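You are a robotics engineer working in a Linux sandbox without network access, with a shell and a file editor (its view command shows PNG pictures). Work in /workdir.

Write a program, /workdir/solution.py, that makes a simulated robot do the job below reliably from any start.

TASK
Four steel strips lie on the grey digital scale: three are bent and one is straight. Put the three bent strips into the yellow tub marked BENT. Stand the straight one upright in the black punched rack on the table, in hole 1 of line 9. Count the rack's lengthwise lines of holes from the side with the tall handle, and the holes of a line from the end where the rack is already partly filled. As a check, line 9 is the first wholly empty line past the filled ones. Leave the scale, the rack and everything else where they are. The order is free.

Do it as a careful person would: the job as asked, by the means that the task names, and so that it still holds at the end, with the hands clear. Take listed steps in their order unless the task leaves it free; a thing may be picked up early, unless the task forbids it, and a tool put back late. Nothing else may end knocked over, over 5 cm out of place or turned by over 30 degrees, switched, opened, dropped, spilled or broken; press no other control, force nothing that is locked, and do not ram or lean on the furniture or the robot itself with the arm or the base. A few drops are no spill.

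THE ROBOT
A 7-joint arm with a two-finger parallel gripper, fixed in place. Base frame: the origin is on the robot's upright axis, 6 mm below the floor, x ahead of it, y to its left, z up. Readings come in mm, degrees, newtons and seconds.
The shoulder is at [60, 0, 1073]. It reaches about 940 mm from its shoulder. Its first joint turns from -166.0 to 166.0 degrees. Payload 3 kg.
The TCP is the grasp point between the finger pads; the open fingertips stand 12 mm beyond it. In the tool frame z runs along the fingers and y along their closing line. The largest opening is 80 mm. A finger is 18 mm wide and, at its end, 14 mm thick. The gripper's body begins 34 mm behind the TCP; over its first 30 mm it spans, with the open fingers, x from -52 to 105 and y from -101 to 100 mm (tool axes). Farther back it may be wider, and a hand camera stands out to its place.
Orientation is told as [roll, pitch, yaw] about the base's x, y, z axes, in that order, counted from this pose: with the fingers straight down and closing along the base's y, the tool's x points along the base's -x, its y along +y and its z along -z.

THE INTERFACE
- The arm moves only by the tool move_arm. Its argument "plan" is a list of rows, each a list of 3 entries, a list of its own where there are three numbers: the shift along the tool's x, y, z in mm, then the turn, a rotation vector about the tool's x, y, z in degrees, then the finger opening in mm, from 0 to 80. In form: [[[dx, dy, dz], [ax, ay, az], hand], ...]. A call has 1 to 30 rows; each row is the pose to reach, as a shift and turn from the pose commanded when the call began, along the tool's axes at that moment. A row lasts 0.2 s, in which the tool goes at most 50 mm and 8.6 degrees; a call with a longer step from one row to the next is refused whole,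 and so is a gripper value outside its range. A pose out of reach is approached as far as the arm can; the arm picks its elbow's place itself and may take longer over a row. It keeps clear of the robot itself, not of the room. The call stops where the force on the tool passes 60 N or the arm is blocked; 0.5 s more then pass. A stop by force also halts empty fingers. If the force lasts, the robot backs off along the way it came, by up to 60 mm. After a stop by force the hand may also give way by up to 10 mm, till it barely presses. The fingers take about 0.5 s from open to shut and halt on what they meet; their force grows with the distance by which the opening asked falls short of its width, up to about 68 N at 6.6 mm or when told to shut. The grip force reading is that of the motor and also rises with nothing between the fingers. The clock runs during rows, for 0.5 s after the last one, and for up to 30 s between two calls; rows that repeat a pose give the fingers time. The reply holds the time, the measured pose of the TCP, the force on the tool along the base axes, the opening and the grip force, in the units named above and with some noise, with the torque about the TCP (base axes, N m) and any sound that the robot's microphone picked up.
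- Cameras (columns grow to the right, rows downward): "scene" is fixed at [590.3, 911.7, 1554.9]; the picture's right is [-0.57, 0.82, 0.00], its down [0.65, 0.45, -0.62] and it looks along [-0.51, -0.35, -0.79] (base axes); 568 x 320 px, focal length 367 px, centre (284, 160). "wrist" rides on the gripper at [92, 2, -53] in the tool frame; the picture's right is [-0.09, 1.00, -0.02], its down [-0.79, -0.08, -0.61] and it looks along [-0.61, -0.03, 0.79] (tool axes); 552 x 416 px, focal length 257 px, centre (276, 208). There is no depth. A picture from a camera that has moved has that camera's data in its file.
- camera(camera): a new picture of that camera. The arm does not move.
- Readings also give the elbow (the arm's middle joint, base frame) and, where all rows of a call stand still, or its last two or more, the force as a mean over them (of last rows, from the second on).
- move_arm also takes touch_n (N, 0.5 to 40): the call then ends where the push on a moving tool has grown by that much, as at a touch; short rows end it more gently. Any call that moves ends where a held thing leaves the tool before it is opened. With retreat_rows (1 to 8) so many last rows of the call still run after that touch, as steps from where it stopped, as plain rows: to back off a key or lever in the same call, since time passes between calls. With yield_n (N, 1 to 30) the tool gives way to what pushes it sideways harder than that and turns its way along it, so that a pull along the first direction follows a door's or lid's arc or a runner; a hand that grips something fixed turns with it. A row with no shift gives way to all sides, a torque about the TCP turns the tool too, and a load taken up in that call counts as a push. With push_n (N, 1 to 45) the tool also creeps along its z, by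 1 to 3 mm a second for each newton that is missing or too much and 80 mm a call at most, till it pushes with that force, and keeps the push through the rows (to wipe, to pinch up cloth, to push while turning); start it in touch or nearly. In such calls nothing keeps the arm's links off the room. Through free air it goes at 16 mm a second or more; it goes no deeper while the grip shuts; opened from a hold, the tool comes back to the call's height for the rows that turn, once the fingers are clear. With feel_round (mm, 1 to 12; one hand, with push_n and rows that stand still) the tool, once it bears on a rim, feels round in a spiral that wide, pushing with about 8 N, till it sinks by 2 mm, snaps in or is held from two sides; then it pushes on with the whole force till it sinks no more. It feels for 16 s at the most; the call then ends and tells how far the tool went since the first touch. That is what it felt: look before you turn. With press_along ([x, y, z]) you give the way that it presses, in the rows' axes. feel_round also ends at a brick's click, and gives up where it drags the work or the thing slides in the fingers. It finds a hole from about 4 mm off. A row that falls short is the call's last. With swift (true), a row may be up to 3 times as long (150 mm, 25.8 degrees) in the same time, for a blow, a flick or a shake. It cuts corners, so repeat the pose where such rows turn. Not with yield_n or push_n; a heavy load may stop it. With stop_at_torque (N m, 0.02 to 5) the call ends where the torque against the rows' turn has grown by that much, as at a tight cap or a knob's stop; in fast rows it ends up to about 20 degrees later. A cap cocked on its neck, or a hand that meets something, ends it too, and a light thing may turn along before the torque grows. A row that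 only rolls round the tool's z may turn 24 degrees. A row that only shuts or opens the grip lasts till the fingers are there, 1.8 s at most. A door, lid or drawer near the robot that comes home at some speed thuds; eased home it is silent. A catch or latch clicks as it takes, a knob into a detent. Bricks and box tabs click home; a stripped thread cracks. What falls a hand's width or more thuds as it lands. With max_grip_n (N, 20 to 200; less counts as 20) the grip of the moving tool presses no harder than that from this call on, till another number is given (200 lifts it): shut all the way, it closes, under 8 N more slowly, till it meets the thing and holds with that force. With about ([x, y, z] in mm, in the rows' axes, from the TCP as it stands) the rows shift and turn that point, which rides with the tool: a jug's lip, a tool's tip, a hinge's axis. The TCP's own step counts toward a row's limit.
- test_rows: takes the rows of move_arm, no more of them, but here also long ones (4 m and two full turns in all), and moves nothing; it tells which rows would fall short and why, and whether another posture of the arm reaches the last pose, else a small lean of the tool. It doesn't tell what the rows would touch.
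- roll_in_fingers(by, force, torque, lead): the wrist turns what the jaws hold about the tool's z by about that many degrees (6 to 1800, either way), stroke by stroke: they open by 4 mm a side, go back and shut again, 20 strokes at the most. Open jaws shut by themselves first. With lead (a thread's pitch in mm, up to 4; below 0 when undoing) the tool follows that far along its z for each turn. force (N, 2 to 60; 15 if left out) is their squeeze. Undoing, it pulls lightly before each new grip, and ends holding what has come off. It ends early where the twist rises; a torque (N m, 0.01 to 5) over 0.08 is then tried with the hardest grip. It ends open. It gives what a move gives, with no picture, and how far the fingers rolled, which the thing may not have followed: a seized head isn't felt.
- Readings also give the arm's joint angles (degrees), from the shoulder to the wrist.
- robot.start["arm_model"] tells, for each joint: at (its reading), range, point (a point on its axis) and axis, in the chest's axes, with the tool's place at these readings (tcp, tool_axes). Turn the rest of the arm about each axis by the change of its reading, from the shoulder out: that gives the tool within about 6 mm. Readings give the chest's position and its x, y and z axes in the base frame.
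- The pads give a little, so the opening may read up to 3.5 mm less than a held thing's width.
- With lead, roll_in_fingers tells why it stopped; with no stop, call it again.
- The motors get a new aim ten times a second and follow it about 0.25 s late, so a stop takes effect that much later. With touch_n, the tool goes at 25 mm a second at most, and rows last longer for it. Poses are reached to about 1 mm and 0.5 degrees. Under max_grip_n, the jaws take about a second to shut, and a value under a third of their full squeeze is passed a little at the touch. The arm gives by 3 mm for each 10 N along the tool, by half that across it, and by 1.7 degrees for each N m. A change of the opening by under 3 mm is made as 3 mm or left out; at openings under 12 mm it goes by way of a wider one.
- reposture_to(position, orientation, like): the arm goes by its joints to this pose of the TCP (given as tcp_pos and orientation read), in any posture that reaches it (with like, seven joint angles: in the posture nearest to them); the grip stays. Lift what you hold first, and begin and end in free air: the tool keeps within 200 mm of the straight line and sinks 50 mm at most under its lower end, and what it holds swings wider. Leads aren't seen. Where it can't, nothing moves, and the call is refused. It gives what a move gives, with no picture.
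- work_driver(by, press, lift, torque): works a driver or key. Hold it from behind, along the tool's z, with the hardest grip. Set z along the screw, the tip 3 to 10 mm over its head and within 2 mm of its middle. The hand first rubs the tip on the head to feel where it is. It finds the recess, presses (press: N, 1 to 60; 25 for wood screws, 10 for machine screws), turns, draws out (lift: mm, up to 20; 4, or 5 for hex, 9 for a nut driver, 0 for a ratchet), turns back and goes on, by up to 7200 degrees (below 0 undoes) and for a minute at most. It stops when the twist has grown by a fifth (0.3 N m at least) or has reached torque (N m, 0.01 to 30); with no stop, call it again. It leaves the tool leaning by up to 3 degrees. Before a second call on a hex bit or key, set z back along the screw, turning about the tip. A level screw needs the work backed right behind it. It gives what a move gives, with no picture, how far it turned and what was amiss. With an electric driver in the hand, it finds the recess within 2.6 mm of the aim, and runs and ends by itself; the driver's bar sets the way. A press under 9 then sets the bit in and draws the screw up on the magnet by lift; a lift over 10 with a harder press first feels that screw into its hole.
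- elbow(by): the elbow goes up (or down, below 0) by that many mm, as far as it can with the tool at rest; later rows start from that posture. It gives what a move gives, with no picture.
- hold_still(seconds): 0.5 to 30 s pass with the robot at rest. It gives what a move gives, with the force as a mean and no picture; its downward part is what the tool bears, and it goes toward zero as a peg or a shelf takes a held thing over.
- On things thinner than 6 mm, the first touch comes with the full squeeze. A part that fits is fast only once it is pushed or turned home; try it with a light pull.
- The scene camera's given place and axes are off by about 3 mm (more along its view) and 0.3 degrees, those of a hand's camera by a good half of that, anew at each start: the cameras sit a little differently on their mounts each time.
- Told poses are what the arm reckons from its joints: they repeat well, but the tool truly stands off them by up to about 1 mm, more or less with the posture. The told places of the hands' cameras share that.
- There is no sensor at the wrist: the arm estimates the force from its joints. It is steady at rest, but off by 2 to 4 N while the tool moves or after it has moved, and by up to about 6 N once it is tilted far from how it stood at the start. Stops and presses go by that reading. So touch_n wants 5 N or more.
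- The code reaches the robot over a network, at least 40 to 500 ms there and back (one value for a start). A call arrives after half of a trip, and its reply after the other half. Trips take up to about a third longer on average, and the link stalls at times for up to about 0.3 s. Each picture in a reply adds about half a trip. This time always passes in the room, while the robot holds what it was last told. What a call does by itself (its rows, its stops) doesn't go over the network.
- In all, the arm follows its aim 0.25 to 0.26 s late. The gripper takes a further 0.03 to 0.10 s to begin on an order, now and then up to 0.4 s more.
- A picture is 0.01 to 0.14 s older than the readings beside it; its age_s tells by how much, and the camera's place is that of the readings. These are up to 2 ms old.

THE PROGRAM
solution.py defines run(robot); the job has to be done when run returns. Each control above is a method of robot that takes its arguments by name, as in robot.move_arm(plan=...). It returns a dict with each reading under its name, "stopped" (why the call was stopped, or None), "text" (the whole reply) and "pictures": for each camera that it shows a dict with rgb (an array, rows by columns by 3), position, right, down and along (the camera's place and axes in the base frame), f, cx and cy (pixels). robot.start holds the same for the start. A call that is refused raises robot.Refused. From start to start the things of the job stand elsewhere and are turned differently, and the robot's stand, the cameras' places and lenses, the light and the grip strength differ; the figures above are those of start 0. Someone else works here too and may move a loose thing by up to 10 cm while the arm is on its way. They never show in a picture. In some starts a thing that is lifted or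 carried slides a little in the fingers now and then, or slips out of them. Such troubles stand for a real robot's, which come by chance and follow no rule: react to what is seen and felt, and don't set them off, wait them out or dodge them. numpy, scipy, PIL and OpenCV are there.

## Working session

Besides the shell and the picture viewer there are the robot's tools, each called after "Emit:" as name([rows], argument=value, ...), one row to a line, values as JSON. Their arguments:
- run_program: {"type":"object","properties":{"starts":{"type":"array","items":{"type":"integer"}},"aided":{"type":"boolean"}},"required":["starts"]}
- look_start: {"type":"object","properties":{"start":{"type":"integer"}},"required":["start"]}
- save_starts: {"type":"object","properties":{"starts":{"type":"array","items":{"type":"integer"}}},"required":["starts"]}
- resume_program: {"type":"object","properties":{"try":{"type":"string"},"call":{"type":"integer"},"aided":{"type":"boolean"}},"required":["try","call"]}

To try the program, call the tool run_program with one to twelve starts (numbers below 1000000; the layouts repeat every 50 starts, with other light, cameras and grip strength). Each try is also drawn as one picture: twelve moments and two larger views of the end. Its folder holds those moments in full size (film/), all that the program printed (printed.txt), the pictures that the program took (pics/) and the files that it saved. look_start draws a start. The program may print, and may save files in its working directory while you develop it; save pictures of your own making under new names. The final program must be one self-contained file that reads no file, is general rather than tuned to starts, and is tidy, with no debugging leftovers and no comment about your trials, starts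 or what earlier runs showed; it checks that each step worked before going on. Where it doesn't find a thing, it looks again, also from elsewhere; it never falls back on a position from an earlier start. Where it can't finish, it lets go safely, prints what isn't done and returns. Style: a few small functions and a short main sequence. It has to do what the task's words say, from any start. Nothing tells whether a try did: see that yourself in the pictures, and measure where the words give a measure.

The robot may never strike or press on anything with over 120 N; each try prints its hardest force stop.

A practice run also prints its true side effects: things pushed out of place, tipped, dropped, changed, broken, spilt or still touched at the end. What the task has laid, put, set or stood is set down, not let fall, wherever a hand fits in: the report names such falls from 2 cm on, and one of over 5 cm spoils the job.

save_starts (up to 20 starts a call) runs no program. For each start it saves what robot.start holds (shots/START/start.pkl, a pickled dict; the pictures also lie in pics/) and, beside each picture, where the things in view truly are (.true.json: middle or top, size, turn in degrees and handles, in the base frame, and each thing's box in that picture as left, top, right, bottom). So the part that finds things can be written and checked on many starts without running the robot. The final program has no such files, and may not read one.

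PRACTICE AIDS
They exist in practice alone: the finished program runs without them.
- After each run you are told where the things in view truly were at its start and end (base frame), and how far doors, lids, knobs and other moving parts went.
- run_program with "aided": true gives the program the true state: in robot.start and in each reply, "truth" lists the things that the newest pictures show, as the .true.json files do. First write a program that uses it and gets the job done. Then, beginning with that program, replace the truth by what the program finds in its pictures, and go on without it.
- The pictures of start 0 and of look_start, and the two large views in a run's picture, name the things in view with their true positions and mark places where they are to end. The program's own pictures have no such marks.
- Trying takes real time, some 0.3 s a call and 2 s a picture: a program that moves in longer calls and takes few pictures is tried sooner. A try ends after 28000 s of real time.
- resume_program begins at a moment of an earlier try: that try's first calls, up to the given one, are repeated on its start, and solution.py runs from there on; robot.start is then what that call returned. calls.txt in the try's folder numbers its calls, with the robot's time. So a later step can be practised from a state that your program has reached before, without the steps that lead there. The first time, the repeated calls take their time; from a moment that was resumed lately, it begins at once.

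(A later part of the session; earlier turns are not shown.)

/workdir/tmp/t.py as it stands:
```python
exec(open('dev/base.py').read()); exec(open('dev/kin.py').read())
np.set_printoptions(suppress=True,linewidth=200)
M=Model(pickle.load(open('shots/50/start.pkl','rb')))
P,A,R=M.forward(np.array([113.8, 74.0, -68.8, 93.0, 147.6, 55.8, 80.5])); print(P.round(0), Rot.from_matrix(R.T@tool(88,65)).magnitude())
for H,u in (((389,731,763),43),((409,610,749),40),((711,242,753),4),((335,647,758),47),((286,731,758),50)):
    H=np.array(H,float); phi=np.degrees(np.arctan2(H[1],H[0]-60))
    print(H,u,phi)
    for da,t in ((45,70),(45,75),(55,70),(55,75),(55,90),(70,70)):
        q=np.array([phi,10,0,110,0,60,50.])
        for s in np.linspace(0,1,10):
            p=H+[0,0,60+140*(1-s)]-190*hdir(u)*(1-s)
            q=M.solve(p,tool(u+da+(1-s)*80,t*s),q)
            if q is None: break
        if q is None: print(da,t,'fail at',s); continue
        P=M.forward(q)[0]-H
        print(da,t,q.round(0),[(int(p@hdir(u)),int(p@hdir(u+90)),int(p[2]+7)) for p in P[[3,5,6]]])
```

```bash
cd /workdir && cat src/d_rack.py src/e_strips.py
```

```text
# ---------------------------------------------------------------- finding the rack

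def hole_offsets(line, number):
    """Places of holes from the goal hole, in pitches: along the lines, and toward the handle."""
    return number - 1 + (line - GOAL_LINE) % 2 / 2 + 1j * (GOAL_LINE - line)


def hole_places(rack, offsets):
    return rack.at + rack.along * offsets.real + rack.across * offsets.imag


def fit_pattern(spots):
    """One hole, the step along a line and the step to the next line, from scattered holes."""
    middle = spots[np.argmax((abs(spots - spots[:, None]) < 35).sum(1))]
    close = spots[np.argsort(abs(spots - middle))[:60]] - middle

    def order(guess):
        local = close / guess
        along, across = local.real / HOLE_PITCH, local.imag / LINE_PITCH
        return [np.exp(2j * np.pi * wave).mean() for wave in (along - across / 2, across, along + across / 2)]

    guesses = np.outer(np.arange(0.92, 1.09, 0.02), unit(np.arange(0, 180, 1.5))).ravel()
    guess = max(guesses, key=lambda g: np.sum(np.abs(order(g))))
    slant, across, _ = np.angle(order(guess)) / (2 * np.pi)
    pattern = guess * np.array([0, HOLE_PITCH, 1j * LINE_PITCH])
    pattern[0] = middle + (slant + across / 2) * pattern[1] + across * pattern[2]
    terms = np.array([(1, i + j % 2 / 2, j) for i, j in product(range(-20, 21), repeat=2)])
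    for reach in (50, 90, 150):
        misses = abs(spots[:, None] - terms @ pattern)
        good = (misses.min(1) < 1.5) & (abs(spots - middle) < reach)
        if good.sum() >= 12:
            pattern = np.linalg.lstsq(terms[misses.argmin(1)][good], spots[good], rcond=None)[0]
    return pattern


def find_holes(view, near, z, reach):
    """A grid, how much each cell looks like a hole's middle (0 where unseen), and the clear holes."""
    grid = Grid(near, z, reach, 0.5)
    image, seen = grid.lay(view)
    ring = unit(np.arange(0, 360, 6))
    roundness = grid.sweep(edges(shade(image).mean(-1), 0.015) * seen, HOLE_RADIUS * ring, ring ** 2)
    spots = grid.at[(roundness == ndimage.maximum_filter(roundness, 13)) & (roundness > 0.4)]
    return grid, (np.clip(roundness, 0, 0.5) - 0.2) * cv2.erode(seen, np.ones((13, 13))), spots


def match_holes(view, rack, spots, slack):
    """Offsets and pixels of those spots that lie on holes of the rack's empty lines."""
    offsets = hole_offsets(*np.mgrid[GOAL_LINE:LINES + 1, 1:11].reshape(2, -1))
    misses = abs(hole_places(rack, offsets)[:, None] - spots)
    found, nearest = np.nonzero(misses < slack)
    return offsets[found], view.pixels(xyz(spots[nearest], rack.z))


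def find_rack(view, near, z, reach):
    """The rack and its empty holes in the picture; None unless its filled end and its sides show."""
    grid, holed, spots = find_holes(view, near, z, reach)
    if len(spots) < 30:
        return None
    origin, along, across = fit_pattern(spots)

    line, number = np.mgrid[-1:LINES + 3, -1:8].reshape(2, -1)
    punched = (line >= 1) & (line <= LINES) & (number >= 1)
    weights = np.where(punched, (line >= GOAL_LINE) | (line == 1), -1)
    offsets = hole_offsets(line, number)
    goals = hole_places(Rack(origin, along, across, z), hole_offsets(*np.mgrid[-12:30, -24:25].reshape(2, -1)))
    racks = [Rack(goals[:, None], end * along, side * across, z) for end, side in product((1, -1), repeat=2)]
    votes = np.array([grid.read(holed, hole_places(rack, offsets)) * weights for rack in racks])
    turn, k = np.unravel_index(votes.sum(-1).argmax(), votes.shape[:2])
    rack, vote = racks[turn]._replace(at=goals[k]), votes[turn, k]

    empty = (line >= GOAL_LINE) & (line <= LINES)
    borders = (empty & (number == 0), empty & (number == 1),
               (line == LINES) & (number >= 1), (line == LINES + 1) & (number >= 1))
    offsets, pixels = match_holes(view, rack, spots, 1)
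    DBG('rack', len(spots), len(offsets), *np.sort(votes.sum(-1).ravel())[::-1][:2], *[vote[b].mean() for b in borders])
    if len(offsets) < 25 or min(vote[border].mean() for border in borders) < 0.06:
        return None
    size = np.sqrt(abs(along * across) / (HOLE_PITCH * LINE_PITCH))
    at, z = view.rescale(rack.at, z, size)
    return Rack(at, rack.along / size, rack.across / size, z), (view, offsets, pixels)


def adjust(rack, sightings):
    """The rack and the hand camera's mount that agree best with the holes of several views.

    Each posture of the arm has a small error of its own; the rack is given for the last one.
    """
    way, side = unit(angle(rack.along)), np.sign((rack.across / rack.along).imag)
    spread = np.r_[0.4, 0.4, np.repeat([1.5, 0.15] + [0.4, 0.04] * len(sightings), 3)]

    def model(x):
        return Rack(rack.at + complex(x[0], x[1]), way * unit(x[3]) * HOLE_PITCH * (1 + x[4] / 100),
                    way * unit(x[3] + 90 * side) * LINE_PITCH * (1 + x[5] / 100), rack.z + x[2])

    def misses(x):
        now, parts = model(x), [x[4:] / spread]
        for (view, offsets, pixels), pose_error in zip(sightings, x[12:].reshape(-1, 6)):
            moved = View(view.picture, view.tool, x[6:12] + pose_error)
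            parts.append((moved.pixels(xyz(hole_places(now, offsets), now.z)) - pixels).ravel() / 0.6)
        return np.concatenate(parts)

    best = optimize.least_squares(misses, np.zeros(4 + len(spread))).x
    DBG('adjust', *best[4:12], *best[-6:-3])
    best[:3] -= sightings[-1][0].tool @ best[-6:-3]
    return model(best), best[6:12]


# ---------------------------------------------------------------- finding the strips

def thin_parts(grid, view):
    """What is left of a picture when all that is wider than a strip is taken out."""
    image, seen = grid.lay(view)
    return shade(image) - shade(cv2.medianBlur(image, 15)), seen


def marked(parts, faint):
    power = np.mean(cv2.GaussianBlur(parts, (0, 0), 0.7) ** 2, -1)
    return power / (power + faint ** 2)


def scale_lines(at, scale):
    """The edges that the scale's rim and its printed name make."""
    local, rim = (at - scale.at) / scale.way, abs(outside(at, scale, SCALE_SIZE)) < 7
    sides = rim & (abs(local.real) > SCALE_SIZE.real / 2 - 7)
    name = outside(at - NAME_AT * scale.way, scale, NAME_SIZE) < 0
    return np.select([sides, rim | name], [1, -1]) * scale.way ** 2


def strip_fields(grid, views, scale, earlier=None):
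    """Edges and marks of thin things; given earlier views from the same places, of new ones only."""
    edge, mark, count = 0, 0, 0
    for k, view in enumerate(views):
        parts, seen = thin_parts(grid, view)
        count = count + seen
        if earlier:
            change = cv2.blur(marked(parts - thin_parts(grid, earlier[k])[0], 0.1), (3, 3))
            seen = seen * np.clip(4 * cv2.dilate(change, np.ones((5, 5))) - 0.8, 0, 1)
        edge, mark = edge + seen * edges(parts, 0.025), mark + seen * marked(parts, 0.06)
    lines = 0 if earlier else scale_lines(grid.at, scale)
    edge, mark = edge - 0.8 * lines * np.maximum((edge * np.conj(lines)).real, 0), mark * (1 - abs(lines) / 2)
    return edge / np.maximum(count, 1), mark / np.maximum(count, 1)


def leg_score(fit, edge, mark, leg):
    """Both sides of a leg are edges, with a mark between them and none beside or beyond."""
    middle = np.arange(3, LEG)
    sides = [fit(edge, (middle + side * 2.8j) * leg, -leg ** 2) for side in (1, -1)]
    points = np.concatenate([middle + 2j, middle - 2j, middle + 6j, middle - 6j, LEG + np.arange(1, 7, 0.5)])
    signs = np.where(np.arange(len(points)) < 2 * len(middle), 1, -1)
    return 0.6 * np.minimum(*sides) + 0.9 * fit(mark, points * leg, signs)


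def refine_strip(grid, fields, strip):
    def model(x):
        bend = x[3] * is_bent(strip)
        return strip.at + complex(x[0], x[1]), (strip.legs[0] * unit(x[2]), strip.legs[1] * unit(x[2] + bend))

    def scores(x):
        at, legs = model(x)
        return [leg_score(lambda field, points, values: grid.fit(field, at + points, values), *fields, leg)
                for leg in legs]

    best = climb(lambda x: sum(scores(x)), [1, 1, 2, 2])[0]
    return Strip(*model(best), strip.z, min(scores(best)))


def centre_lengthwise(grid, mark, strip):
    """Slide a straight strip along itself till the mark stops at its two ends."""
    ends = np.outer(strip.legs, (LEG + 1 + np.linspace(-4.5, 4.5, 10)[:, None] + [-1.5j, 0, 1.5j])).ravel()
    signs = np.where(abs(ends) < LEG + 1, 1, -1)
    places = strip.at + strip.legs[0] * np.arange(-10, 10, 0.25)
    return strip._replace(at=max(places, key=lambda at: grid.fit(mark, at + ends, signs) - abs(at - strip.at) / 300))


def find_strips(grid, fields, allowed):
    """The strips whose middles lie on the allowed cells, the clearest first."""
    ways = unit(np.arange(0, 360, 5))
    legs = np.array([leg_score(grid.sweep, *fields, way) for way in ways])
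    turns = [(180 + bend) // 5 for bend in (0, *range(20, 65, 5))]
    scores = np.max([np.minimum(legs, np.roll(legs, turn, 0)).max(0) for turn in turns], 0) * allowed
    strips = []
    for _ in range(12):
        row, column = np.unravel_index(scores.argmax(), scores.shape)
        if scores[row, column] < 0.2:
            break
        here = legs[:, row, column]
        k, turn = max(product(range(len(ways)), turns), key=lambda p: min(here[p[0]], here[p[0] - p[1]]))
        strip = Strip(grid.at[row, column], (ways[k], ways[k - turn]), grid.z - STRIP_SHOWS, 0)
        scores[distance(grid.at, spine(strip)) < 8] = 0
        strip = refine_strip(grid, fields, strip)
        if all(np.mean(distance(spine(strip), spine(other)) < 4) < 0.25 for other in strips):
            strips.append(strip if is_bent(strip) else centre_lengthwise(grid, fields[1], strip))
    DBG('strips', *[f'{"SB"[int(is_bent(s))]}{s.score:.2f}@{s.at:.0f}' for s in strips])
    return sorted(strips, key=lambda strip: -strip.score)
```

```bash
cd /workdir && cat src/f_arm.py src/g_bench.py
```

```text
# ---------------------------------------------------------------- the arm

def tool_axes(azimuth, tilt):
    """Fingers down with the camera's side toward azimuth, then that side raised by tilt."""
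    return Rotation.from_euler("ZY", [azimuth, -tilt], degrees=True).as_matrix() * [1, -1, -1]


def nearest_turn(degrees, to):
    return to + (degrees - to + 180) % 360 - 180


class Arm:
    """Straight moves of the tool between poses given as place, azimuth and tilt."""

    def __init__(self, robot):
        start = robot.start
        self.robot, self.mount, self.opening, self.holding = robot, np.zeros(6), 80, False
        self.shoulder = np.add(start["chest position"], start["arm_model"]["point"][1])
        self.azimuth = start["joint angles"][0] + 180 - start["joint angles"][6]
        self.note(start)
        self.aim = self.azimuth, self.tilt

    def note(self, reply):
        self.tcp, self.width = np.array(reply["tcp_pos"], float), reply["gripper_width"]
        self.tool = Rotation.from_euler("xyz", reply["orientation"], degrees=True).as_matrix() * [-1, 1, -1]
        self.azimuth = nearest_turn(angle(level(self.tool[:, 1])) + 90, self.azimuth)
        self.tilt = angle(complex(-self.tool[2, 2], self.tool[2, 0]))
        if self.holding and self.width < 1.5:
            self.holding = False
            raise Trouble("the strip slipped out of the fingers")
        return reply

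    def easy_azimuth(self, at, tilt=0):
        """The azimuth that leaves the wrist in the middle of its range over this place."""
        return angle(at - level(self.shoulder)) + 225 - 4 * max(tilt - 20, 0)

    def twist(self, at, azimuth):
        return abs(nearest_turn(azimuth - self.easy_azimuth(at), 0))

    def reaches(self, tcp, azimuth, tilt):
        """Whether the wrist, 207 mm behind the TCP and 88 mm off the tool's axis, stays in range."""
        x, y, z = (tcp - self.shoulder) @ tool_axes(azimuth, tilt)
        return np.hypot(np.hypot(x, y) - 88, z - 207) < 690 and self.twist(level(tcp), azimuth) < 128

    def run_rows(self, poses, **options):
        plan = [[((pose[:3] - self.tcp) @ self.tool).tolist(),
                 Rotation.from_matrix(self.tool.T @ tool_axes(*pose[3:])).as_rotvec(degrees=True).tolist(),
                 float(self.opening)] for pose in poses]
        reply = self.robot.move_arm(plan=plan + plan[-1:], **options)
        DBG_move(self, poses, options, reply)
        return self.note(reply)["stopped"]

    def move(self, tcp, aim=None, step=35, **options):
        """Go to a pose; aim is its azimuth and tilt. True if a touch that was asked for ended the move."""
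        azimuth, tilt = self.aim = aim or self.aim
        goal = np.r_[tcp, nearest_turn(azimuth, self.easy_azimuth(level(tcp), tilt)), tilt]
        for _ in range(6):
            way = goal - np.r_[self.tcp, self.azimuth, self.tilt]
            count = int(max(np.linalg.norm(way[:3]) / step, np.linalg.norm(way[3:]) / 7.5)) + 1
            stopped = self.run_rows((goal - np.outer(np.arange(count)[::-1] / count, way))[:22], **options)
            if stopped and "touch_n" in options:
                return True
            if stopped:
                raise Trouble(f"the arm {stopped}")
            if count <= 22 and np.linalg.norm(goal - np.r_[self.tcp, self.azimuth, self.tilt]) < 3:
                return False
        raise Trouble("the arm falls short of a pose")

    def settle(self, tcp, aim=None):
        """Move, and make up for what the arm stops short or beyond."""
        for _ in range(3):
            self.move(tcp, aim, step=15)
            if abs(level(self.tcp - tcp)) < 0.6:
                break

    def lower(self, tcp, step=1.5):
        return self.move(tcp, step=step, touch_n=5)

    def rise(self, z):
        if z > self.tcp[2] + 3:
            self.move(xyz(level(self.tcp), z), (self.azimuth, self.tilt), step=20)

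    def grip(self, opening):
        self.opening, self.holding = opening, False
        self.note(self.robot.move_arm(plan=[[[0, 0, 0], [0, 0, 0], float(opening)]] * 3))
        self.holding = opening == 0 and self.width > 1.5
        DBG('grip', opening, self.width, *self.tcp)

    def picture(self):
        reply = self.note(self.robot.camera(camera="wrist"))
        view = View(reply["pictures"]["wrist"], self.tool, self.mount)
        view.hide_fingers(self.tcp, self.width)
        DBG_snap(self, reply)
        return view

    def station(self, at, z, azimuth, span):
        """A pose in which the camera sees a place from that side and that far, as steeply as can be."""
        start = self.robot.start
        camera, axes = start["pictures"]["wrist"], np.transpose(start["arm_model"]["tool_axes"])
        sight = np.subtract(camera["along"], 0.15 * np.array(camera["down"]))
        target = (camera["position"] + span * sight - start["tcp_pos"]) @ axes
        easy = self.easy_azimuth(at)
        azimuth = np.clip(nearest_turn(azimuth, easy), easy - 118, easy + 118)
        for short, tilt in product(range(0, 500, 20), range(16, -17, -4)):
            tcp = xyz(at - short * unit(angle(at)), z) - tool_axes(azimuth, tilt) @ target
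            if self.reaches(tcp, azimuth, tilt) and tcp[2] > z + 70:
                return tcp, (azimuth, tilt)
        raise Trouble("a place to look at is out of reach")

    def look(self, station):
        self.opening = 0 if self.holding else 80
        self.move(*station)
        return self.picture()


# ---------------------------------------------------------------- what stands where

class Bench:
    """The places of the scale, the tub and the rack, kept up to date by looking."""

    def __init__(self, arm):
        self.arm, self.scale, self.tub, self.rack = arm, None, None, None
        self.sightings = []             # of the rack's holes, since it last moved
        self.untouched = []             # stations, with their views before any strip was taken
        self.grasps = []                # where the fingers have come down so far
        self.in_tub, self.in_rack = 0, False

    @property
    def table(self):
        return self.scale.z - SCALE_HEIGHT

    def solids(self):
        """What stands on the table, as boxes: the scale, its button, the tub, the parts of the rack."""
        scale, rack = self.scale, self.rack
        along, across = unit(angle(rack.along)), unit(angle(rack.across))
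        button = Thing(scale.at + scale.way * BUTTON_AT, scale.way, scale.z + 5)
        return [(scale, SCALE_SIZE), (button, 18 + 18j), (self.tub, TUB_SIZE)] + [
            (Thing(rack.at + along * at.real + across * at.imag, along, rack.z + top), size)
            for at, size, top in RACK_PARTS]

    def look(self, at, z, side, span):
        station = self.arm.station(at, z, self.arm.easy_azimuth(at) + side, span)
        view = self.arm.look(station)
        if not self.grasps:
            self.untouched.append((station, view))
        return view

    def look_round_scale(self, first, z, span):
        """Views of the table all round the scale, beginning on one of its sides."""
        for turn, side in ((0, -75), (0, 10), (40, -45), (-40, -45), (90, -45), (-90, -45), (180, -45)):
            at = self.scale.at + self.scale.way * first * unit(turn)
            yield self.look(at, z, side, span), at

    def locate_scale(self):
        """Look where the scene picture shows the scale, then along the whole front of the table."""
        scene = View(self.arm.robot.start["pictures"]["scene"])
        along = scene.picture["along"]
        middle = level(scene.eye + along * (TABLE_HEIGHT - scene.eye[2]) / along[2])
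        z = self.scale.z if self.scale else TABLE_HEIGHT + SCALE_HEIGHT
        rough = self.scale or find_scale(scene, middle, z, 500)
        for at in ([rough.at] if rough else []) + list(600 * unit(angle(middle) + np.array([0, -25, 25, -50, 50]))):
            scale = find_scale(self.look(at, z, -75, 340), at, z, 340)
            if scale:
                self.scale = scale._replace(z=z) if self.rack else scale
                DBG('scale at', scale.at.real, scale.at.imag, angle(scale.way), scale.z)
                return
        raise Trouble("the scale isn't found")

    def locate_tub(self):
        for view, at in self.look_round_scale(160j, self.table, 330):
            tub = find_tub(view, at, self.table, 280)
            if tub:
                self.tub = tub
                DBG('tub at', tub.at.real, tub.at.imag, angle(tub.way), tub.z)
                return
        raise Trouble("the tub isn't found")

    def tub_stayed(self):
        """Check from above the tub that it is where it was; if it isn't, find it again."""
        before, self.tub = self.tub, find_tub(self.arm.picture(), self.tub.at, self.table, 200)
        if not self.tub:
            self.tub = before
            self.arm.rise(before.z + 60)
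            self.locate_tub()
        return abs(self.tub.at - before.at) < 8 and abs((self.tub.way / before.way).imag) < 0.15

    def sight_rack(self, view, near, z):
        found = find_rack(view, near, z, 200)
        if found:
            rack, sighting = found
            moved = self.rack is None or abs(rack.at - self.rack.at) > 8
            self.sightings = [sighting] if moved else self.sightings + [sighting]
            self.rack, self.arm.mount[:] = adjust(rack, self.sightings)
            DBG('rack at', self.rack.at.real, self.rack.at.imag, angle(self.rack.along), self.rack.z)
        return found

    def locate_rack(self):
        """Find the rack, and from its holes, seen from several sides, how the hand camera really sits."""
        z = self.table + RACK_HEIGHT
        if not any(self.sight_rack(view, at, z) for view, at in self.look_round_scale(175 - 20j, z, 240)):
            raise Trouble("the rack isn't found")
        for side in (-115, -35, 45, 5, -75):
            at = hole_places(self.rack, -2j)
            self.sight_rack(self.look(at, self.rack.z, side, 175), at, self.rack.z)
            if len(self.sightings) >= 4:
                return
        raise Trouble("the views of the rack don't agree")

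    def survey(self):
        """Locate whatever isn't known yet, or no longer."""
        if not self.scale:
            self.locate_scale()
        if len(self.sightings) < 4:
            self.locate_rack()
            self.scale = self.scale._replace(z=self.rack.z - RACK_HEIGHT + SCALE_HEIGHT)
        if not self.tub:
            self.locate_tub()

    def strips_on_scale(self):
        sides = np.array([-120, -75, -30]) + 8 * (len(self.grasps) % 3)
        views = [self.look(self.scale.at, self.scale.z, side, 235) for side in sides]
        scale = find_scale(views[-1], self.scale.at, self.scale.z, 260)
        if not scale or abs(scale.at - self.scale.at) > 12:
            before = self.scale
            self.locate_scale()
            if abs(self.scale.at - before.at) > 12:
                raise Trouble("the scale has been moved")
        self.scale = (scale or self.scale)._replace(z=self.scale.z)
        grid = Grid(self.scale.at, self.scale.z + STRIP_SHOWS, 165, 1)
        return find_strips(grid, strip_fields(grid, views, self.scale), outside(grid.at, self.scale, SCALE_SIZE) < -2)

    def look_again(self, at, z):
        """New views from the three earlier stations that are best for a place, and their earlier views."""
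        def remoteness(pair):
            return np.linalg.norm(pair[1].eye - xyz(at, z + 100)) - 500 * pair[1].shows(ring).mean()

        ring = xyz(at + 60 * unit(np.arange(0, 360, 30)), z)
        stations, earlier = zip(*sorted(self.untouched, key=remoteness)[:3])
        return [self.arm.look(station) for station in stations], earlier

    def strays(self, toward):
        """Strips that have come to lie off the scale, on the way toward a place."""
        near = self.scale.at + 0.65 * (toward - self.scale.at)
        views, earlier = self.look_again(near, self.table)
        scale, _, tub, rack = (outside(Grid(near, 0, 180, 1).at, *solid) for solid in self.solids()[:4])
        strips = []
        for z, allowed in ((self.table, (scale > 0) & (tub > -8) & (rack > 0)), (self.rack.z, rack < 0),
                           (self.table + TUB_FLOOR, tub < -12), (self.table + 10, abs(scale - 15) < 15)):
            grid = Grid(near, z + STRIP_SHOWS, 180, 1)
            strips += find_strips(grid, strip_fields(grid, views, self.scale, earlier), allowed)
        return strips

    def new_in_goal_hole(self):
        """Whether, of the rack's holes, it is the goal hole over which something new stands."""
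        views, earlier = self.look_again(self.rack.at, self.rack.z)
        holes = hole_places(self.rack, hole_offsets(*np.mgrid[GOAL_LINE - 1:GOAL_LINE + 3, 1:4].reshape(2, -1)))
        changes = np.zeros((len(views), len(holes)))
        for height, k in product((6, 12, 18), range(len(views))):
            grid = Grid(self.rack.at, self.rack.z + height, 60, 1)
            change = marked(thin_parts(grid, views[k])[0] - thin_parts(grid, earlier[k])[0], 0.15)
            changes[k] += grid.read(cv2.blur(change, (5, 5)), holes) / 3
        change = np.sqrt(changes).mean(0) ** 2
        DBG('hole change', *change)
        return change.max() > 0.15 and abs(holes[change.argmax()] - self.rack.at) < 1
```

```bash
cd /workdir && cat src/h_plan.py src/i_job.py dev/dbg.py dev/build.py
```

```text
# ---------------------------------------------------------------- choosing a grasp

def hand_points(opening):
    """Points on the underside of the fingers, the body, its plug box and the camera, in tool axes."""
    gap = opening / 2
    faces = ((-9, 9, gap, gap + 14, 12), (-10, 10, gap, gap + 19, -4), (-11, 11, gap, gap + 28, -18),
             (-26, 26, 0, 102, -34), (-60, 0, 0, 20, -42), (0, 112, 0, 40, -42))
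    return np.array([(x, side * y, z) for x0, x1, y0, y1, z in faces for side in (-1, 1)
                     for x in np.linspace(x0, x1, 6) for y in np.linspace(y0, y1, 6)])


def grasp_tcp(grasp, z):
    """The TCP at which the lowest edge of the fingertips is at height z."""
    edge = [-FINGER_HALF * np.sign(grasp.tilt), 0, FINGERTIP]
    return xyz(grasp.at, z) - tool_axes(grasp.azimuth, grasp.tilt) @ edge


def room_for(bench, grasp, strip, others):
    """The least room in mm that a grasp leaves to its strip, to other strips and to the solids."""
    tcp = grasp_tcp(grasp, strip.z)
    if not bench.arm.reaches(tcp, grasp.azimuth, grasp.tilt):
        return -99
    own, foreign = ((points - grasp.at) / unit(grasp.azimuth) for points in (spine(strip), others))
    footprint = complex(2 * FINGER_HALF, grasp.opening + 2 * FINGER_THICK)
    hand = tcp + hand_points(grasp.opening) @ tool_axes(grasp.azimuth, grasp.tilt).T
    return min(grasp.opening / 2 - 2.5 - abs(own.imag[abs(own.real) < FINGER_HALF + 1]).max(),
               outside(foreign, Thing(0, 1, 0), footprint).min(initial=99) - 2.5,
               *(np.maximum(outside(level(hand), thing, size), hand[:, 2] - thing.z).min() - 2
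                 for thing, size in bench.solids() if thing.z > strip.z + 1))


def best_grasp(bench, strip, strips, costed):
    """The best of some (cost, grasp) pairs, and the room that it leaves."""
    others = np.ravel([spine(other) for other in strips if abs(other.at - strip.at) > 8 and other.score > CLEAR])
    rooms = [room_for(bench, grasp, strip, others) for _, grasp in costed]
    k = np.argmax([min(room, 4.5) - cost - (distance(grasp.at, bench.grasps) < 2)
                   for room, (cost, grasp) in zip(rooms, costed)])
    DBG('grasp', rooms[k], costed[k][0], costed[k][1].at.real, costed[k][1].at.imag, *costed[k][1][1:])
    return costed[k][1], rooms[k]


def middle_grasps(strip):
    """Grasps across a strip, the cheaper the nearer to its middle and to upright they are."""
    holds = [(0, unit(angle(strip.legs[0] - strip.legs[1])))] + list(product((10, 18, 26), strip.legs))
    knee = strip.at + 2 * sum(strip.legs)
    return [(out / 12 + abs(aside) / 20 + abs(skew) / 25 + abs(tilt) / 20 + (20 - opening) / 30,
             Grasp((strip.at + out * way if out else knee) + 1j * aside * way,
                   angle(way) + back + skew, tilt, opening))
            for (out, way), aside, back, skew, tilt, opening
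            in product(holds, (0, -2, 2), (0, 180), (0, -15, 15), (0, 18, 35, -18), (20, 15))]


def end_grasps(strip):
    """Grasps in which a straight strip stands out of the fingers far enough to reach the rack's floor."""
    return [(abs(aside) / 20 + (20 - opening) / 30,
             Grasp(strip.at + leg * complex(LEG - END_SPARE, aside), angle(leg), END_TILT, opening))
            for leg, aside, opening in product(strip.legs, (0, -2, 2), (20, 15))]


# ---------------------------------------------------------------- the steps

def next_strip(bench, bent):
    """The strip of this kind to take next, and the strips round it; None when all are in the tub."""
    def tries(strip):
        return np.sum(distance(np.array(bench.grasps), spine(strip)) < 6)

    def wanted(strips, least):
        return [s for s in strips if is_bent(s) == bent and s.score > least and tries(s) < 4
                and outside(s.at, bench.tub, TUB_SIZE) > -10]

    strips = bench.strips_on_scale()
    choice = wanted(strips, CLEAR)
    if not choice:
        strays = bench.strays(bench.tub.at if bent else bench.rack.at)
        landed = [s for s in strays if is_bent(s) and s.score > CLEAR and outside(s.at, bench.tub, TUB_SIZE) < -10]
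        if bent and len(landed) >= BENT_STRIPS:
            return None, strips
        choice = wanted(strays, CLEAR) or wanted(strips, 0.25)
    if not choice:
        raise Trouble(f"no {'bent' if bent else 'straight'} strip is found")
    return max(choice, key=lambda s: s.score - 0.2 * tries(s)), strips


def pick(bench, strip, grasp, deepest):
    """Come down on a strip till the fingertips touch what it lies on, or reach deepest, and grip it."""
    arm, again = bench.arm, distance(grasp.at, bench.grasps) < 8
    bench.grasps.append(grasp.at)
    arm.opening = grasp.opening
    arm.move(grasp_tcp(grasp, max(strip.z + 55, bench.table + 85)), (grasp.azimuth, grasp.tilt))
    grid = Grid(strip.at, strip.z + STRIP_SHOWS, 50, 1)
    seen = refine_strip(grid, strip_fields(grid, [arm.picture()], bench.scale), strip)
    DBG('hover', seen.score, abs(seen.at - strip.at))
    if seen.score < 0.2 and not again:
        raise Trouble("the strip isn't seen where it lay")
    arm.settle(grasp_tcp(grasp, max(strip.z + 8, bench.scale.z + 8)))
    arm.lower(grasp_tcp(grasp, deepest))
    DBG('touch', arm.tcp[2] - grasp_tcp(grasp, strip.z)[2])
    arm.grip(0)
    if not arm.holding:
        raise Trouble("the fingers shut on nothing")
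    if abs(strip.z - bench.scale.z) < 0.1 and grasp.tilt == 0 and abs(arm.tcp[2] - FINGERTIP - strip.z) < 4:
        bench.scale = bench.scale._replace(z=arm.tcp[2] - FINGERTIP)


def let_go(bench):
    arm = bench.arm
    arm.grip(max(arm.width + 8, 14))
    arm.rise(bench.table + 115)


def lay_on_scale(bench, tilt):
    """Lay the held strip, which is level at this tilt, in the middle of the scale."""
    arm, scale = bench.arm, bench.scale
    place = Grasp(scale.at, arm.easy_azimuth(scale.at) - 80, tilt, 0)
    arm.rise(bench.table + (135 if arm.tilt > 40 else 85))
    arm.move(xyz(scale.at, arm.tcp[2]), step=25)
    arm.move(arm.tcp, (place.azimuth, tilt))
    arm.lower(grasp_tcp(place, scale.z + 2), step=4)
    let_go(bench)


def lay_in_tub(bench):
    """Carry the held strip low over the rim and lay it across the tub's floor, beside the others."""
    arm, scale = bench.arm, bench.scale
    over_rim = bench.table + TUB_HEIGHT + FINGERTIP + 4 + abs(arm.tilt)
    heading = unit(angle(bench.tub.at - scale.at))
    arm.rise(over_rim + 8)
    arm.move(xyz(scale.at + 70 * heading, over_rim + 8), (angle(-heading), 0), step=25)
    arm.move(xyz(bench.tub.at, over_rim), step=25)
    bench.tub_stayed()

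    tub = bench.tub
    spot = tub.at + 24 * (bench.in_tub - 1) * tub.way * np.sign((tub.way / heading).imag)
    azimuth = min((angle(tub.way) + turn for turn in (90, -90)), key=lambda a: arm.twist(spot, a))
    arm.move(xyz(spot, over_rim), (azimuth, 0), step=25)
    low = bench.table + TUB_FLOOR + FINGERTIP + 7
    arm.lower(xyz(spot, low), step=4)
    if arm.tcp[2] > low + 20:
        raise Trouble("the hand doesn't get down into the tub")
    let_go(bench)
    if not bench.tub_stayed():
        raise Trouble("the tub has been moved")


def tub_bent_strip(bench):
    strip, strips = next_strip(bench, bent=True)
    if strip is None:
        bench.in_tub = BENT_STRIPS
        return
    pick(bench, strip, best_grasp(bench, strip, strips, middle_grasps(strip))[0], bench.table - 4)
    lay_in_tub(bench)
    bench.in_tub += 1


def pick_by_end(bench):
    """Take the straight strip by one end; gives the gripped point of it in tool axes."""
    arm = bench.arm
    strip, strips = next_strip(bench, bent=False)
    grasp, room = best_grasp(bench, strip, strips, end_grasps(strip))
    if room < 3 or abs(strip.z - bench.scale.z) > 1:
        grasp = best_grasp(bench, strip, strips, middle_grasps(strip))[0]
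        pick(bench, strip, grasp, bench.table - 4)
        lay_on_scale(bench, grasp.tilt)
        raise Trouble("the straight strip had to be laid where its end can be reached")
    pick(bench, strip, grasp, strip.z - 3.5)
    gripped = xyz(strip.at + (FREE_LENGTH - LEG) * unit(grasp.azimuth), strip.z + 1)
    return (gripped - arm.tcp) @ arm.tool * [1, 0, 1]


def carry_upright(bench, aim):
    """Turn the held strip upright over the scale, and stop short of the rack to see it afresh."""
    arm, scale, rack = bench.arm, bench.scale, bench.rack
    arm.rise(scale.z + 60)
    arm.move(xyz(scale.at, scale.z + 70), (arm.easy_azimuth(scale.at) - 125, 0), step=25)
    arm.move(xyz(scale.at, rack.z + 72), aim)
    arm.move(xyz(hole_places(rack, -6 - 3j), rack.z + 78), step=25)
    bench.sight_rack(arm.picture(), rack.at, rack.z)
    if len(bench.sightings) < 4:
        raise Trouble("the rack has been moved")


def feel_into_hole(bench, gripped, azimuth):
    """Lower the upright strip into the goal hole; where it bears on the plate, try beside that."""
    def pose(depth, lean=0, aside=0):
        aim = azimuth, 90 + END_TILT + lean
        above = xyz(bench.rack.at + 1j * aside * unit(azimuth), bench.rack.z + FREE_LENGTH - depth)
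        return above - tool_axes(*aim) @ gripped, aim

    arm = bench.arm
    arm.move(*pose(-14), step=25)
    view = arm.picture()
    offsets, pixels = match_holes(view, bench.rack, find_holes(view, bench.rack.at, bench.rack.z, 140)[2], 3)
    if len(offsets) < 15:
        bench.sightings = []
        raise Trouble("the rack isn't where it was")
    bench.rack = adjust(bench.rack, bench.sightings + [(view, offsets, pixels)])[0]
    DBG('rack at', bench.rack.at.real, bench.rack.at.imag, angle(bench.rack.along), bench.rack.z, len(offsets), *gripped)

    depth = -6
    for lean, aside in FEELS:
        arm.settle(*pose(min(depth, 0) - 4, lean, aside))
        arm.lower(pose(8, lean, aside)[0])
        if arm.tcp[2] < pose(5, lean, aside)[0][2]:
            arm.lower(pose(HOLE_DEPTH + 2, lean, aside)[0], step=2)
        depth = pose(0, lean, aside)[0][2] - arm.tcp[2]
        DBG('depth', lean, aside, depth)
        if depth > HOLE_DEPTH - 10:
            return
        arm.move(*pose(min(depth, 0) - 4, lean, aside), step=8)
    raise Trouble("the strip doesn't go into the hole")


def rack_straight_strip(bench):
    arm = bench.arm
    gripped = pick_by_end(bench)
    azimuth = angle(bench.rack.along + 0.92 * bench.rack.across)
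    carry_upright(bench, (azimuth, 90 + END_TILT))
    feel_into_hole(bench, gripped, azimuth)
    arm.grip(14)
    arm.move(arm.tcp + xyz(-20 * unit(azimuth), 8), step=8)
    leave_rack(bench)
    bench.in_rack = bench.new_in_goal_hole()
    if not bench.in_rack:
        raise Trouble("the strip isn't seen standing in its hole")


def leave_rack(bench):
    """Bring the level hand back over the scale and point it down again."""
    arm, scale = bench.arm, bench.scale
    arm.rise(bench.rack.z + 80)
    arm.move(xyz(scale.at, scale.z + 130))
    arm.move(xyz(scale.at, scale.z + 130), (arm.easy_azimuth(scale.at) - 125, 0))


def get_clear(bench):
    """After a step that failed: put down what is held, and raise the hand."""
    arm = bench.arm
    if arm.holding:
        lay_on_scale(bench, END_TILT if abs(arm.tilt) > 10 else 0)
    elif bench.scale:
        if arm.opening == 0:
            arm.grip(14)
        arm.rise(bench.table + 130)
        if arm.tilt > 40:
            leave_rack(bench)


def persist(bench, step, done):
    """Repeat a step till its part of the job is done, starting afresh after each failure."""
    failures, stuck = 0, False
    while stuck and failures < 12 or not done() and failures < 9:
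        try:
            if stuck:
                get_clear(bench)
            else:
                bench.survey()
                step(bench)
            stuck = False
        except (Trouble, bench.arm.robot.Refused) as trouble:
            print(f"Starting a step afresh: {trouble}.")
            failures, stuck = failures + 1, True


def run(robot):
    bench = Bench(Arm(robot))
    persist(bench, tub_bent_strip, lambda: bench.in_tub >= BENT_STRIPS)
    persist(bench, rack_straight_strip, lambda: bench.in_rack)
    if bench.in_tub < BENT_STRIPS:
        print(f"Not done: only {bench.in_tub} of the {BENT_STRIPS} bent strips are known to be in the tub.")
    if not bench.in_rack:
        print("Not done: the straight strip isn't known to stand in hole 1 of line 9.")
    DBG_end(bench)
import pickle as _pk, time as _tm
_LOG = open('log.txt', 'w'); _N = [0]; _T0 = _tm.time(); _SHORT = []
def _w(*a): print(*a, file=_LOG, flush=True)
_print = print
def print(*a, **k):
    if 'file' not in k: _w('!!', *a)
    _print(*a, **k)
def DBG(*a):
    a = [x if isinstance(x, str) else round(float(x), 2) for x in a]; _w('  ', *a)
    if a[0] in ('depth', 'touch'): _SHORT.append(' '.join(map(str, a)))
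def DBG_move(arm, poses, options, r):
    _w('go', np.round(poses[-1], 1).tolist(), len(poses), 'T' * bool(options), 'err', np.round(r['tcp_pos'] - poses[-1][:3], 1).tolist(), 'F', r['wrist_force'], 'w', r['gripper_width'], 'q', np.round(r['joint angles']).astype(int).tolist(), 't', r['clock'], (r['stopped'] or '')[:60])
def DBG_snap(arm, r):
    p = dict(r['pictures']['wrist']); p.update(tcp=arm.tcp.copy(), R=arm.tool.copy(), truth=r.get('truth'), width=arm.width, mount=arm.mount.copy())
    _pk.dump(p, open(f'{_N[0]:02d}_v.pkl', 'wb')); _w('snap', _N[0], round(_tm.time() - _T0)); _N[0] += 1
    for q in p['truth'] or []:
        if q['name'] in ('bent strip', 'fallen strip') and np.linalg.norm(q['centre'] - arm.tcp) < 50: _w('   truth', q['name'], q['centre'], 'tool', ((q['centre'] - arm.tcp) @ arm.tool).round(1), q['yaw'], q['tilt'])
def DBG_end(bench):
    print('end', bench.in_tub, bench.in_rack, np.round(bench.rack.at, 1), round(bench.rack.z, 1), '|'.join(_SHORT), round(_tm.time() - _T0))
import glob,sys
src=''.join(open(f).read() for f in sorted(glob.glob('/workdir/src/*.py')))
if 'final' in sys.argv: src=''.join(l for l in src.splitlines(True) if 'DBG' not in l)
else: src+='\n\n'+open('/workdir/dev/dbg.py').read()
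compile(src,'solution.py','exec'); open('/workdir/solution.py','w').write(src); print(len(src.splitlines()),'lines')
```

```bash
cd /workdir && cat dev/mock.py dev/sub.py dev/t.py dev/kin.py
```

```text
import sys, os, json, pickle, importlib.util, numpy as np, cv2
from scipy.spatial.transform import Rotation as Rot
start=int(sys.argv[1]); EV=sys.argv[2:]; d=f'/workdir/tmp/mock{start}'; os.makedirs(d,exist_ok=True); os.chdir(d); os.system('rm -f *.pkl')
sp=importlib.util.spec_from_file_location('s','/workdir/solution.py'); S=importlib.util.module_from_spec(sp); sp.loader.exec_module(S)
exec(open('/workdir/dev/kin.py').read())
unit,xyz,level,angle,Thing=S.unit,S.xyz,S.level,S.angle,S.Thing
class Robot:
    class Refused(Exception): pass
    def __init__(s):
        s.start=pickle.load(open(f'/workdir/shots/{start}/start.pkl','rb')); T=json.load(open(f'/workdir/shots/{start%50}/pics/000_scene.true.json'))['things']
        g=lambda n:[t for t in T if t['name']==n]
        th=lambda t:Thing(complex(*t['centre'][:2]),unit(t['yaw']),t['foot_top_z'][1])
        s.scale=th(g('digital scale')[0]); s.scale=s.scale._replace(way=-s.scale.way); s.tub=th(g('reject tub')[0]); s.table=s.scale.z-18
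        h=g('next free hole in row nine'); s.H=Thing(complex(*h[0]['top'][:2]),unit(h[0]['yaw']),s.table+50) if h else Thing(s.scale.at+185*s.scale.way,s.scale.way,s.table+50)
        s.strips=[]
        for b in g('bent strip')+g('fallen strip'):
            c=complex(*b['centre'][:2]); w=unit(b['yaw']); half=np.degrees(np.arcsin((b['size'][1]-5)/32)); k=c-(b['size'][1]/2-2.5)*1j*w
            s.strips.append(xyz(np.array([k+32*w*unit(half),k,k-32*w*unit(-half)]),s.scale.z+1))
        s.p=np.array(s.start['tcp_pos']); s.R=np.diag([-1.,1,-1]); s.w=80; s.held=None; s.t=0; s.rows=0; s.n=0
        c=s.start['pictures']['wrist']; s.cam={k:(c[k]-(s.p if k=='position' else 0))@s.R for k in('position','right','down','along')}
        s.M=Model(s.start); s.q=np.array(s.start['joint angles'])
    def reply(s,stopped=None):
        return dict(tcp_pos=s.p.round(1).tolist(),orientation=Rot.from_matrix(s.R*[-1,1,-1]).as_euler('xyz',degrees=True).round(1).tolist(),gripper_width=s.w,stopped=stopped,wrist_force=[0,0,0],clock=round(s.t,1),**{'joint angles':s.q.tolist()})
    def ground(s,at):
        l=(at-s.H.at)/s.H.way
        if abs(l)<2: return s.H.z-43
        if l.real>-20 and -68<l.imag<92: return s.H.z
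        return s.scale.z if S.outside(at,s.scale,170+220j)<0 else s.table+4*(S.outside(at,s.tub,150+105j)<0)
    def drop(s):
        P=s.strips[s.held]; s.held=None; c=level(P[1]); z=s.ground(c)
        if abs(c-s.H.at)<3: P[:,2]+=z-P[:,2].min()
        elif np.ptp(P[:,2])>30: P[:]=xyz(c+np.array([-32,0,32])*s.H.way*1j,z+1)
        else: P[:,2]=z+1
    def move_arm(s,plan,touch_n=None):
        assert len(plan)<=30; json.dumps(plan); p0,R0=s.p.copy(),s.R.copy(); stop=None
        for sh,tu,hand in plan:
            p=p0+R0@sh; R=R0@Rot.from_rotvec(tu,degrees=True).as_matrix(); s.t+=.2
            if np.linalg.norm(p-s.p)>50 or np.degrees(Rot.from_matrix(R.T@s.R).magnitude())>8.6: raise s.Refused('step')
            pts=[p+R@[x,y,12] for x in(-9,9) for y in(-s.w/2-5,s.w/2+5)]+([] if s.held is None else list(p+s.local@R.T))
            pen=max(s.ground(level(x))-x[2] for x in pts)
            if pen>0.2:
                if not touch_n: print('COLLISION',pen,p)
                p[2]+=pen; stop='touch'
            s.p,s.R=p,R; q=s.M.solve(p,R,s.q)
            if q is None: print('UNREACHABLE',p,s.q.round())
            else: s.q=q
            if s.held is not None:
                s.strips[s.held]=p+s.local@R.T; s.rows+=1
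                if hand>0: s.drop(); s.w=hand
                elif f'slip{s.n}' in EV and S.outside(level(s.strips[s.held][1]),s.scale,170+220j)>8: s.drop(); s.w=0; stop='the held thing left the tool'
            elif hand==0 and s.w>0:
                for k,P in enumerate(s.strips):
                    l=(np.r_[np.linspace(P[0],P[1],30),np.linspace(P[1],P[2],30)]-p)@R; m=(abs(l[:,0])<9)&(abs(l[:,1])<s.w/2)&(abs(l[:,2])<12.5)
                    if m.any(): s.held=k; s.local=(P-p)@R-[0,l[m,1].mean(),0]; s.n+=1; s.local[:,1]*=k<3
                s.w=0 if s.held is None else 3.7
            else: s.w=hand
            if stop: break
        if 'tub' in EV and s.n==2: EV.remove('tub'); s.tub=s.tub._replace(at=s.tub.at+80j*s.scale.way)
        if 'rack' in EV and s.n==4: EV.remove('rack'); s.H=s.H._replace(at=s.H.at+50j*s.H.way)
        if 'scale' in EV and s.n==1 and s.held is None:
            EV.remove('scale'); dd=-50*s.scale.way
            for P in s.strips: P+=xyz(dd,0)*(P[1,2]>s.scale.z)
            s.scale=s.scale._replace(at=s.scale.at+dd)
        s.t+=.8; return s.reply(stop)
    def camera(s,camera):
        pic=dict(s.start['pictures']['wrist']); pic.update({k:s.R@v+(s.p if k=='position' else 0) for k,v in s.cam.items()})
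        v=S.View(pic); im=np.full((416,552,3),(190,180,175),np.uint8)
        def poly(P,c):
            if ((P-pic['position'])@pic['along']).min()>12: cv2.fillConvexPoly(im,cv2.convexHull(np.int32(v.pixels(P)*16)),c,cv2.LINE_AA,4)
        rect=lambda t,at,size,r,z:xyz(t.at+t.way*(at+S.outline(size,r,3)[0]),z)
        def strips(lo,hi):
            for P in s.strips:
                if lo<=P[:,2].max()<hi:
                    for a,b in((P[0],P[1]),(P[1],P[2])):
                        Q=np.r_[[a+xyz(2*unit(x),0) for x in range(0,360,45)],[b+xyz(2*unit(x),0) for x in range(0,360,45)]]
                        if abs(level(a)-s.H.at)<4: Q[:,2]=np.maximum(Q[:,2],s.H.z)
                        poly(Q,(85,80,75))
        poly(np.r_[rect(s.tub,0,155+110j,16,s.tub.z),rect(s.tub,0,136+92j,12,s.table)],(150,115,40)); strips(0,s.scale.z)
        poly(rect(s.scale,0,168+218j,18,s.scale.z),(125,122,122)); poly(rect(s.scale,86j,60+24j,1,s.scale.z),(160,170,150))
        poly(rect(s.H,100+12j,240+160j,2,s.H.z),(50,50,58)); ring=3.6*unit(np.arange(0,360,20))
        for l in range(1,16):
            for n in range(15):
                if l>8 or l==1 or (l*7+n*3)%4==0: poly(xyz(s.H.at+s.H.way*((n+(l-9)%2/2)*12.8+9.7j*(9-l))+ring,s.H.z),(15,15,15))
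        strips(s.scale.z,9999)
        pic['rgb']=np.uint8(np.clip(cv2.GaussianBlur(im,(0,0),.6)+np.random.randn(416,552,3)*1.5,0,255)); return dict(s.reply(),pictures={'wrist':pic})
r=Robot(); S.run(r)
print(start,'t',round(r.t),'tub',[bool(S.outside(level(P[1]),r.tub,130+85j)<0) for P in r.strips],'hole',abs(level(r.strips[3][1])-r.H.at).round(1))
def sub(f,a,b):
    f='/workdir/src/'+f; s=open(f).read(); assert s.count(a)>=1,(f,a); open(f,'w').write(s.replace(a,b))
def between(f,a,b,new):
    f='/workdir/src/'+f; s=open(f).read(); i=s.index(a); j=s.index(b,i) if b else len(s); open(f,'w').write(s[:i]+new+s[j:])
import sys, glob, pickle, json, time
sys.path.insert(0,'/workdir/dev')
from mont import mont
LOG=[]
def DBG(*a): LOG.append([round(float(x),2) if not isinstance(x,str) else x for x in a])
for f in sorted(glob.glob('/workdir/src/*.py')): exec(compile(open(f).read(),f,'exec'))
np.set_printoptions(suppress=True,linewidth=200)
def L(f): return pickle.load(open(f,'rb'))
TRUTH={}
for s in (0,4,9,18,27,37,40,47):
    TRUTH[s]=json.load(open(f'/workdir/shots/{s}/pics/000_scene.true.json'))['things']
def true(s,name):
    return [Thing(complex(*t.get('centre',t.get('top'))[:2]),unit(t['yaw']),t['foot_top_z'][1] if 'foot_top_z' in t else t['top'][2]+43) for t in TRUTH[s%50] if t['name']==name]
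def V(f,mount=None):
    p=L(f); v=View(p,p['R'],np.zeros(6) if mount is None else mount); v.hide_fingers(p['tcp'],p['width']); return v
def pop():
    x=list(LOG); LOG.clear(); return x
def err(a,b,sym=360):
    return None if a is None else (np.round(a.at-b.at,1), round((float(angle(a.way/b.way))+sym/2)%sym-sym/2,1), round(float(a.z-b.z),1))
import os
MOUNT=L('/workdir/tmp/mount.pkl') if os.path.exists('/workdir/tmp/mount.pkl') else {}
def VV(s,n,d=None):
    return V(glob.glob(f'/workdir/runs/{d or ("006" if s==50 else "007")}_start{s}/{n}_*')[0],MOUNT.get(s))
def tstrips(T):
    out=[]
    for b in T:
        if b['name'] not in ('bent strip','fallen strip'): continue
        c=complex(*b['centre'][:2]); w=unit(b['yaw'])
        if b['name']=='bent strip':
            half=np.degrees(np.arcsin((b['size'][1]-4.7)/32)); out.append(Strip(c-(b['size'][1]/2-2.4)*1j*w,(w*unit(half),-w*unit(-half)),b['foot_top_z'][0],1))
        else: out.append(Strip(c,(w,-w),b['foot_top_z'][0],1))
    return out
def serr(s,T):
    if not T: return 'FALSE %.2f'%s.score
    t=min(T,key=lambda t:abs(t.at-s.at))
    if abs(t.at-s.at)>8: return 'FALSE %.2f'%s.score
    d=(s.at-t.at)/t.legs[0]
    return '%s%s %.2f d(%.1f,%.1f) a%.1f'%('B' if is_bent(s) else 'S','' if is_bent(s)==is_bent(t) else '!!',s.score,d.real,d.imag,max(min(abs(angle(a/b)) for b in t.legs) for a in s.legs))
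def draw(g,view,strips):
    im,seen=g.lay(view); im=np.ascontiguousarray((im*seen[...,None])[...,::-1])
    for s in strips:
        for l in s.legs:
            a,b=((p-g.at[0,0])/g.step*8 for p in (s.at,s.at+32*l))
            cv2.line(im,(int(a.real),int(a.imag)),(int(b.real),int(b.imag)),(0,0,255) if is_bent(s) else (0,255,0),1,cv2.LINE_AA,3)
    return np.ascontiguousarray(im[::-1])
class Model:
    """The arm's kinematics, in the base frame."""
    def __init__(self, start):
        m = start["arm_model"]
        origin, axes = np.array(start["chest position"]), np.array(start["chest axes"]).T
        self.at = np.array(m["at"])
        self.low, self.high = np.array(m["range"]).T
        self.points = origin + np.array(m["point"] + [m["tcp"]]) @ axes.T
        self.axes = np.array(m["axis"]) @ axes.T
        self.axes /= np.linalg.norm(self.axes, axis=1, keepdims=True)
        self.tool = axes @ np.array(m["tool_axes"]).T
    def forward(self, q):
        turns = Rot.from_rotvec(self.axes * np.radians(q - self.at)[:, None]).as_matrix()
        R, points, axes = np.eye(3), [self.points[0]], []
        for k in range(7):
            axes.append(R @ self.axes[k])
            R = R @ turns[k]
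            points.append(points[-1] + R @ (self.points[k + 1] - self.points[k]))
        return np.array(points), np.array(axes), R @ self.tool
    def solve(self, p, R, q):
        """Joint angles near q for a pose, with the elbow held high; None if out of reach."""
        q = np.array(q, float)
        for k in range(60):
            points, axes, now = self.forward(q)
            miss = np.r_[(p - points[7]) / 300, Rot.from_matrix(R @ now.T).as_rotvec()]
            J = np.vstack([np.cross(axes, points[7] - points[:7]).T / 300, axes.T])
            inverse = J.T @ np.linalg.inv(J @ J.T + 1e-3 * np.eye(6))
            wish = np.clip(q, self.low + 20, self.high - 20) - q
            wish[2] -= 0.3 * q[2]
            null = np.linalg.svd(J)[2][6]
            step = np.degrees(inverse @ miss) + (k < 45) * null * (null @ wish)
            q = np.clip(q + step / max(1, np.abs(step).max() / 15), self.low + 3, self.high - 3)
            if np.abs(step).max() < 0.1:
                break
        return q if np.linalg.norm(miss) < 0.01 else None
```

View /workdir/start0/pics/000_scene.png

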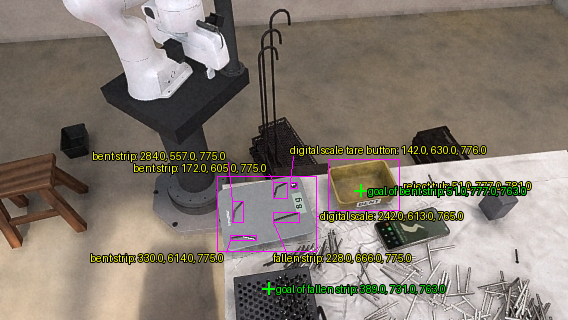

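```bash
cd /workdir && nproc && python3 dev/build.py && for s in 0 4 9 18 27 40 47; do (python3 dev/mock.py $s > tmp/m$s.txt 2>&1 &) ; done; sleep 100; for s in 0 4 9 18 27 40 47; do echo == $s; grep -c UNREACH tmp/m$s.txt; grep -v UNREACH tmp/m$s.txt | cut -c1-300 | tail -8; done
```

```text
2
992 lines
== 0
0
== 4
0
== 9
0
== 18
0
== 27
0
== 40
0
== 47
0
```

```bash
cd /workdir && sleep 60; pgrep -fa mock.py | wc -l; for s in 0 4 9 18 27 40 47; do echo == $s; grep -c UNREACH tmp/m$s.txt; grep -v UNREACH tmp/m$s.txt | cut -c1-300 | tail -8; done
```

```text
7
== 0
0
== 4
0
== 9
0
== 18
0
== 27
0
== 40
0
== 47
0
```

```bash
cd /workdir && top -bn1 | head -15; for s in 0 4 9; do wc -l tmp/mock$s/log.txt; done
```

```text
top - 07:07:09 up  9:00,  0 users,  load average: 14.84, 7.20, 3.13
Tasks: 92 total, 8 running, 84 sleep, 0 d-sleep, 0 stopped, 0 zombie
%Cpu(s): 97.7 us,  2.3 sy,  0.0 ni,  0.0 id,  0.0 wa,  0.0 hi,  0.0 si,  0.0 st 
MiB Mem :   3983.7 total,   2895.1 free,    921.2 used,    387.0 buff/cache     
MiB Swap:      0.0 total,      0.0 free,      0.0 used.   3062.5 avail Mem 

  PID USER      PR  NI    VIRT    RES    SHR S  %CPU  %MEM     TIME+ COMMAND
 2880 agent     20   0  646536 150564  60240 R  39.7   3.7   0:46.60 python3.13
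 2888 agent     20   0  627048 131036  60212 R  39.7   3.2   0:48.60 python3.13
 2882 agent     20   0  618096 122224  60216 R  24.8   3.0   0:47.05 python3.13
 2890 agent     20   0  625144 129304  60364 R  24.8   3.2   0:48.26 python3.13
 2884 agent     20   0  617728 121772  60136 R  19.8   3.0   0:47.90 python3.13
 2886 agent     20   0  617732 122060  60416 R  19.8   3.0   0:47.38 python3.13
 2878 agent     20   0  711572 215528  60164 R  14.9   5.3   0:47.32 python3.13
 2432 root      20   0       0      0      0 I   5.0   0.0   0:02.86 kdamond.0
91 tmp/mock0/log.txt
92 tmp/mock4/log.txt
91 tmp/mock9/log.txt
```

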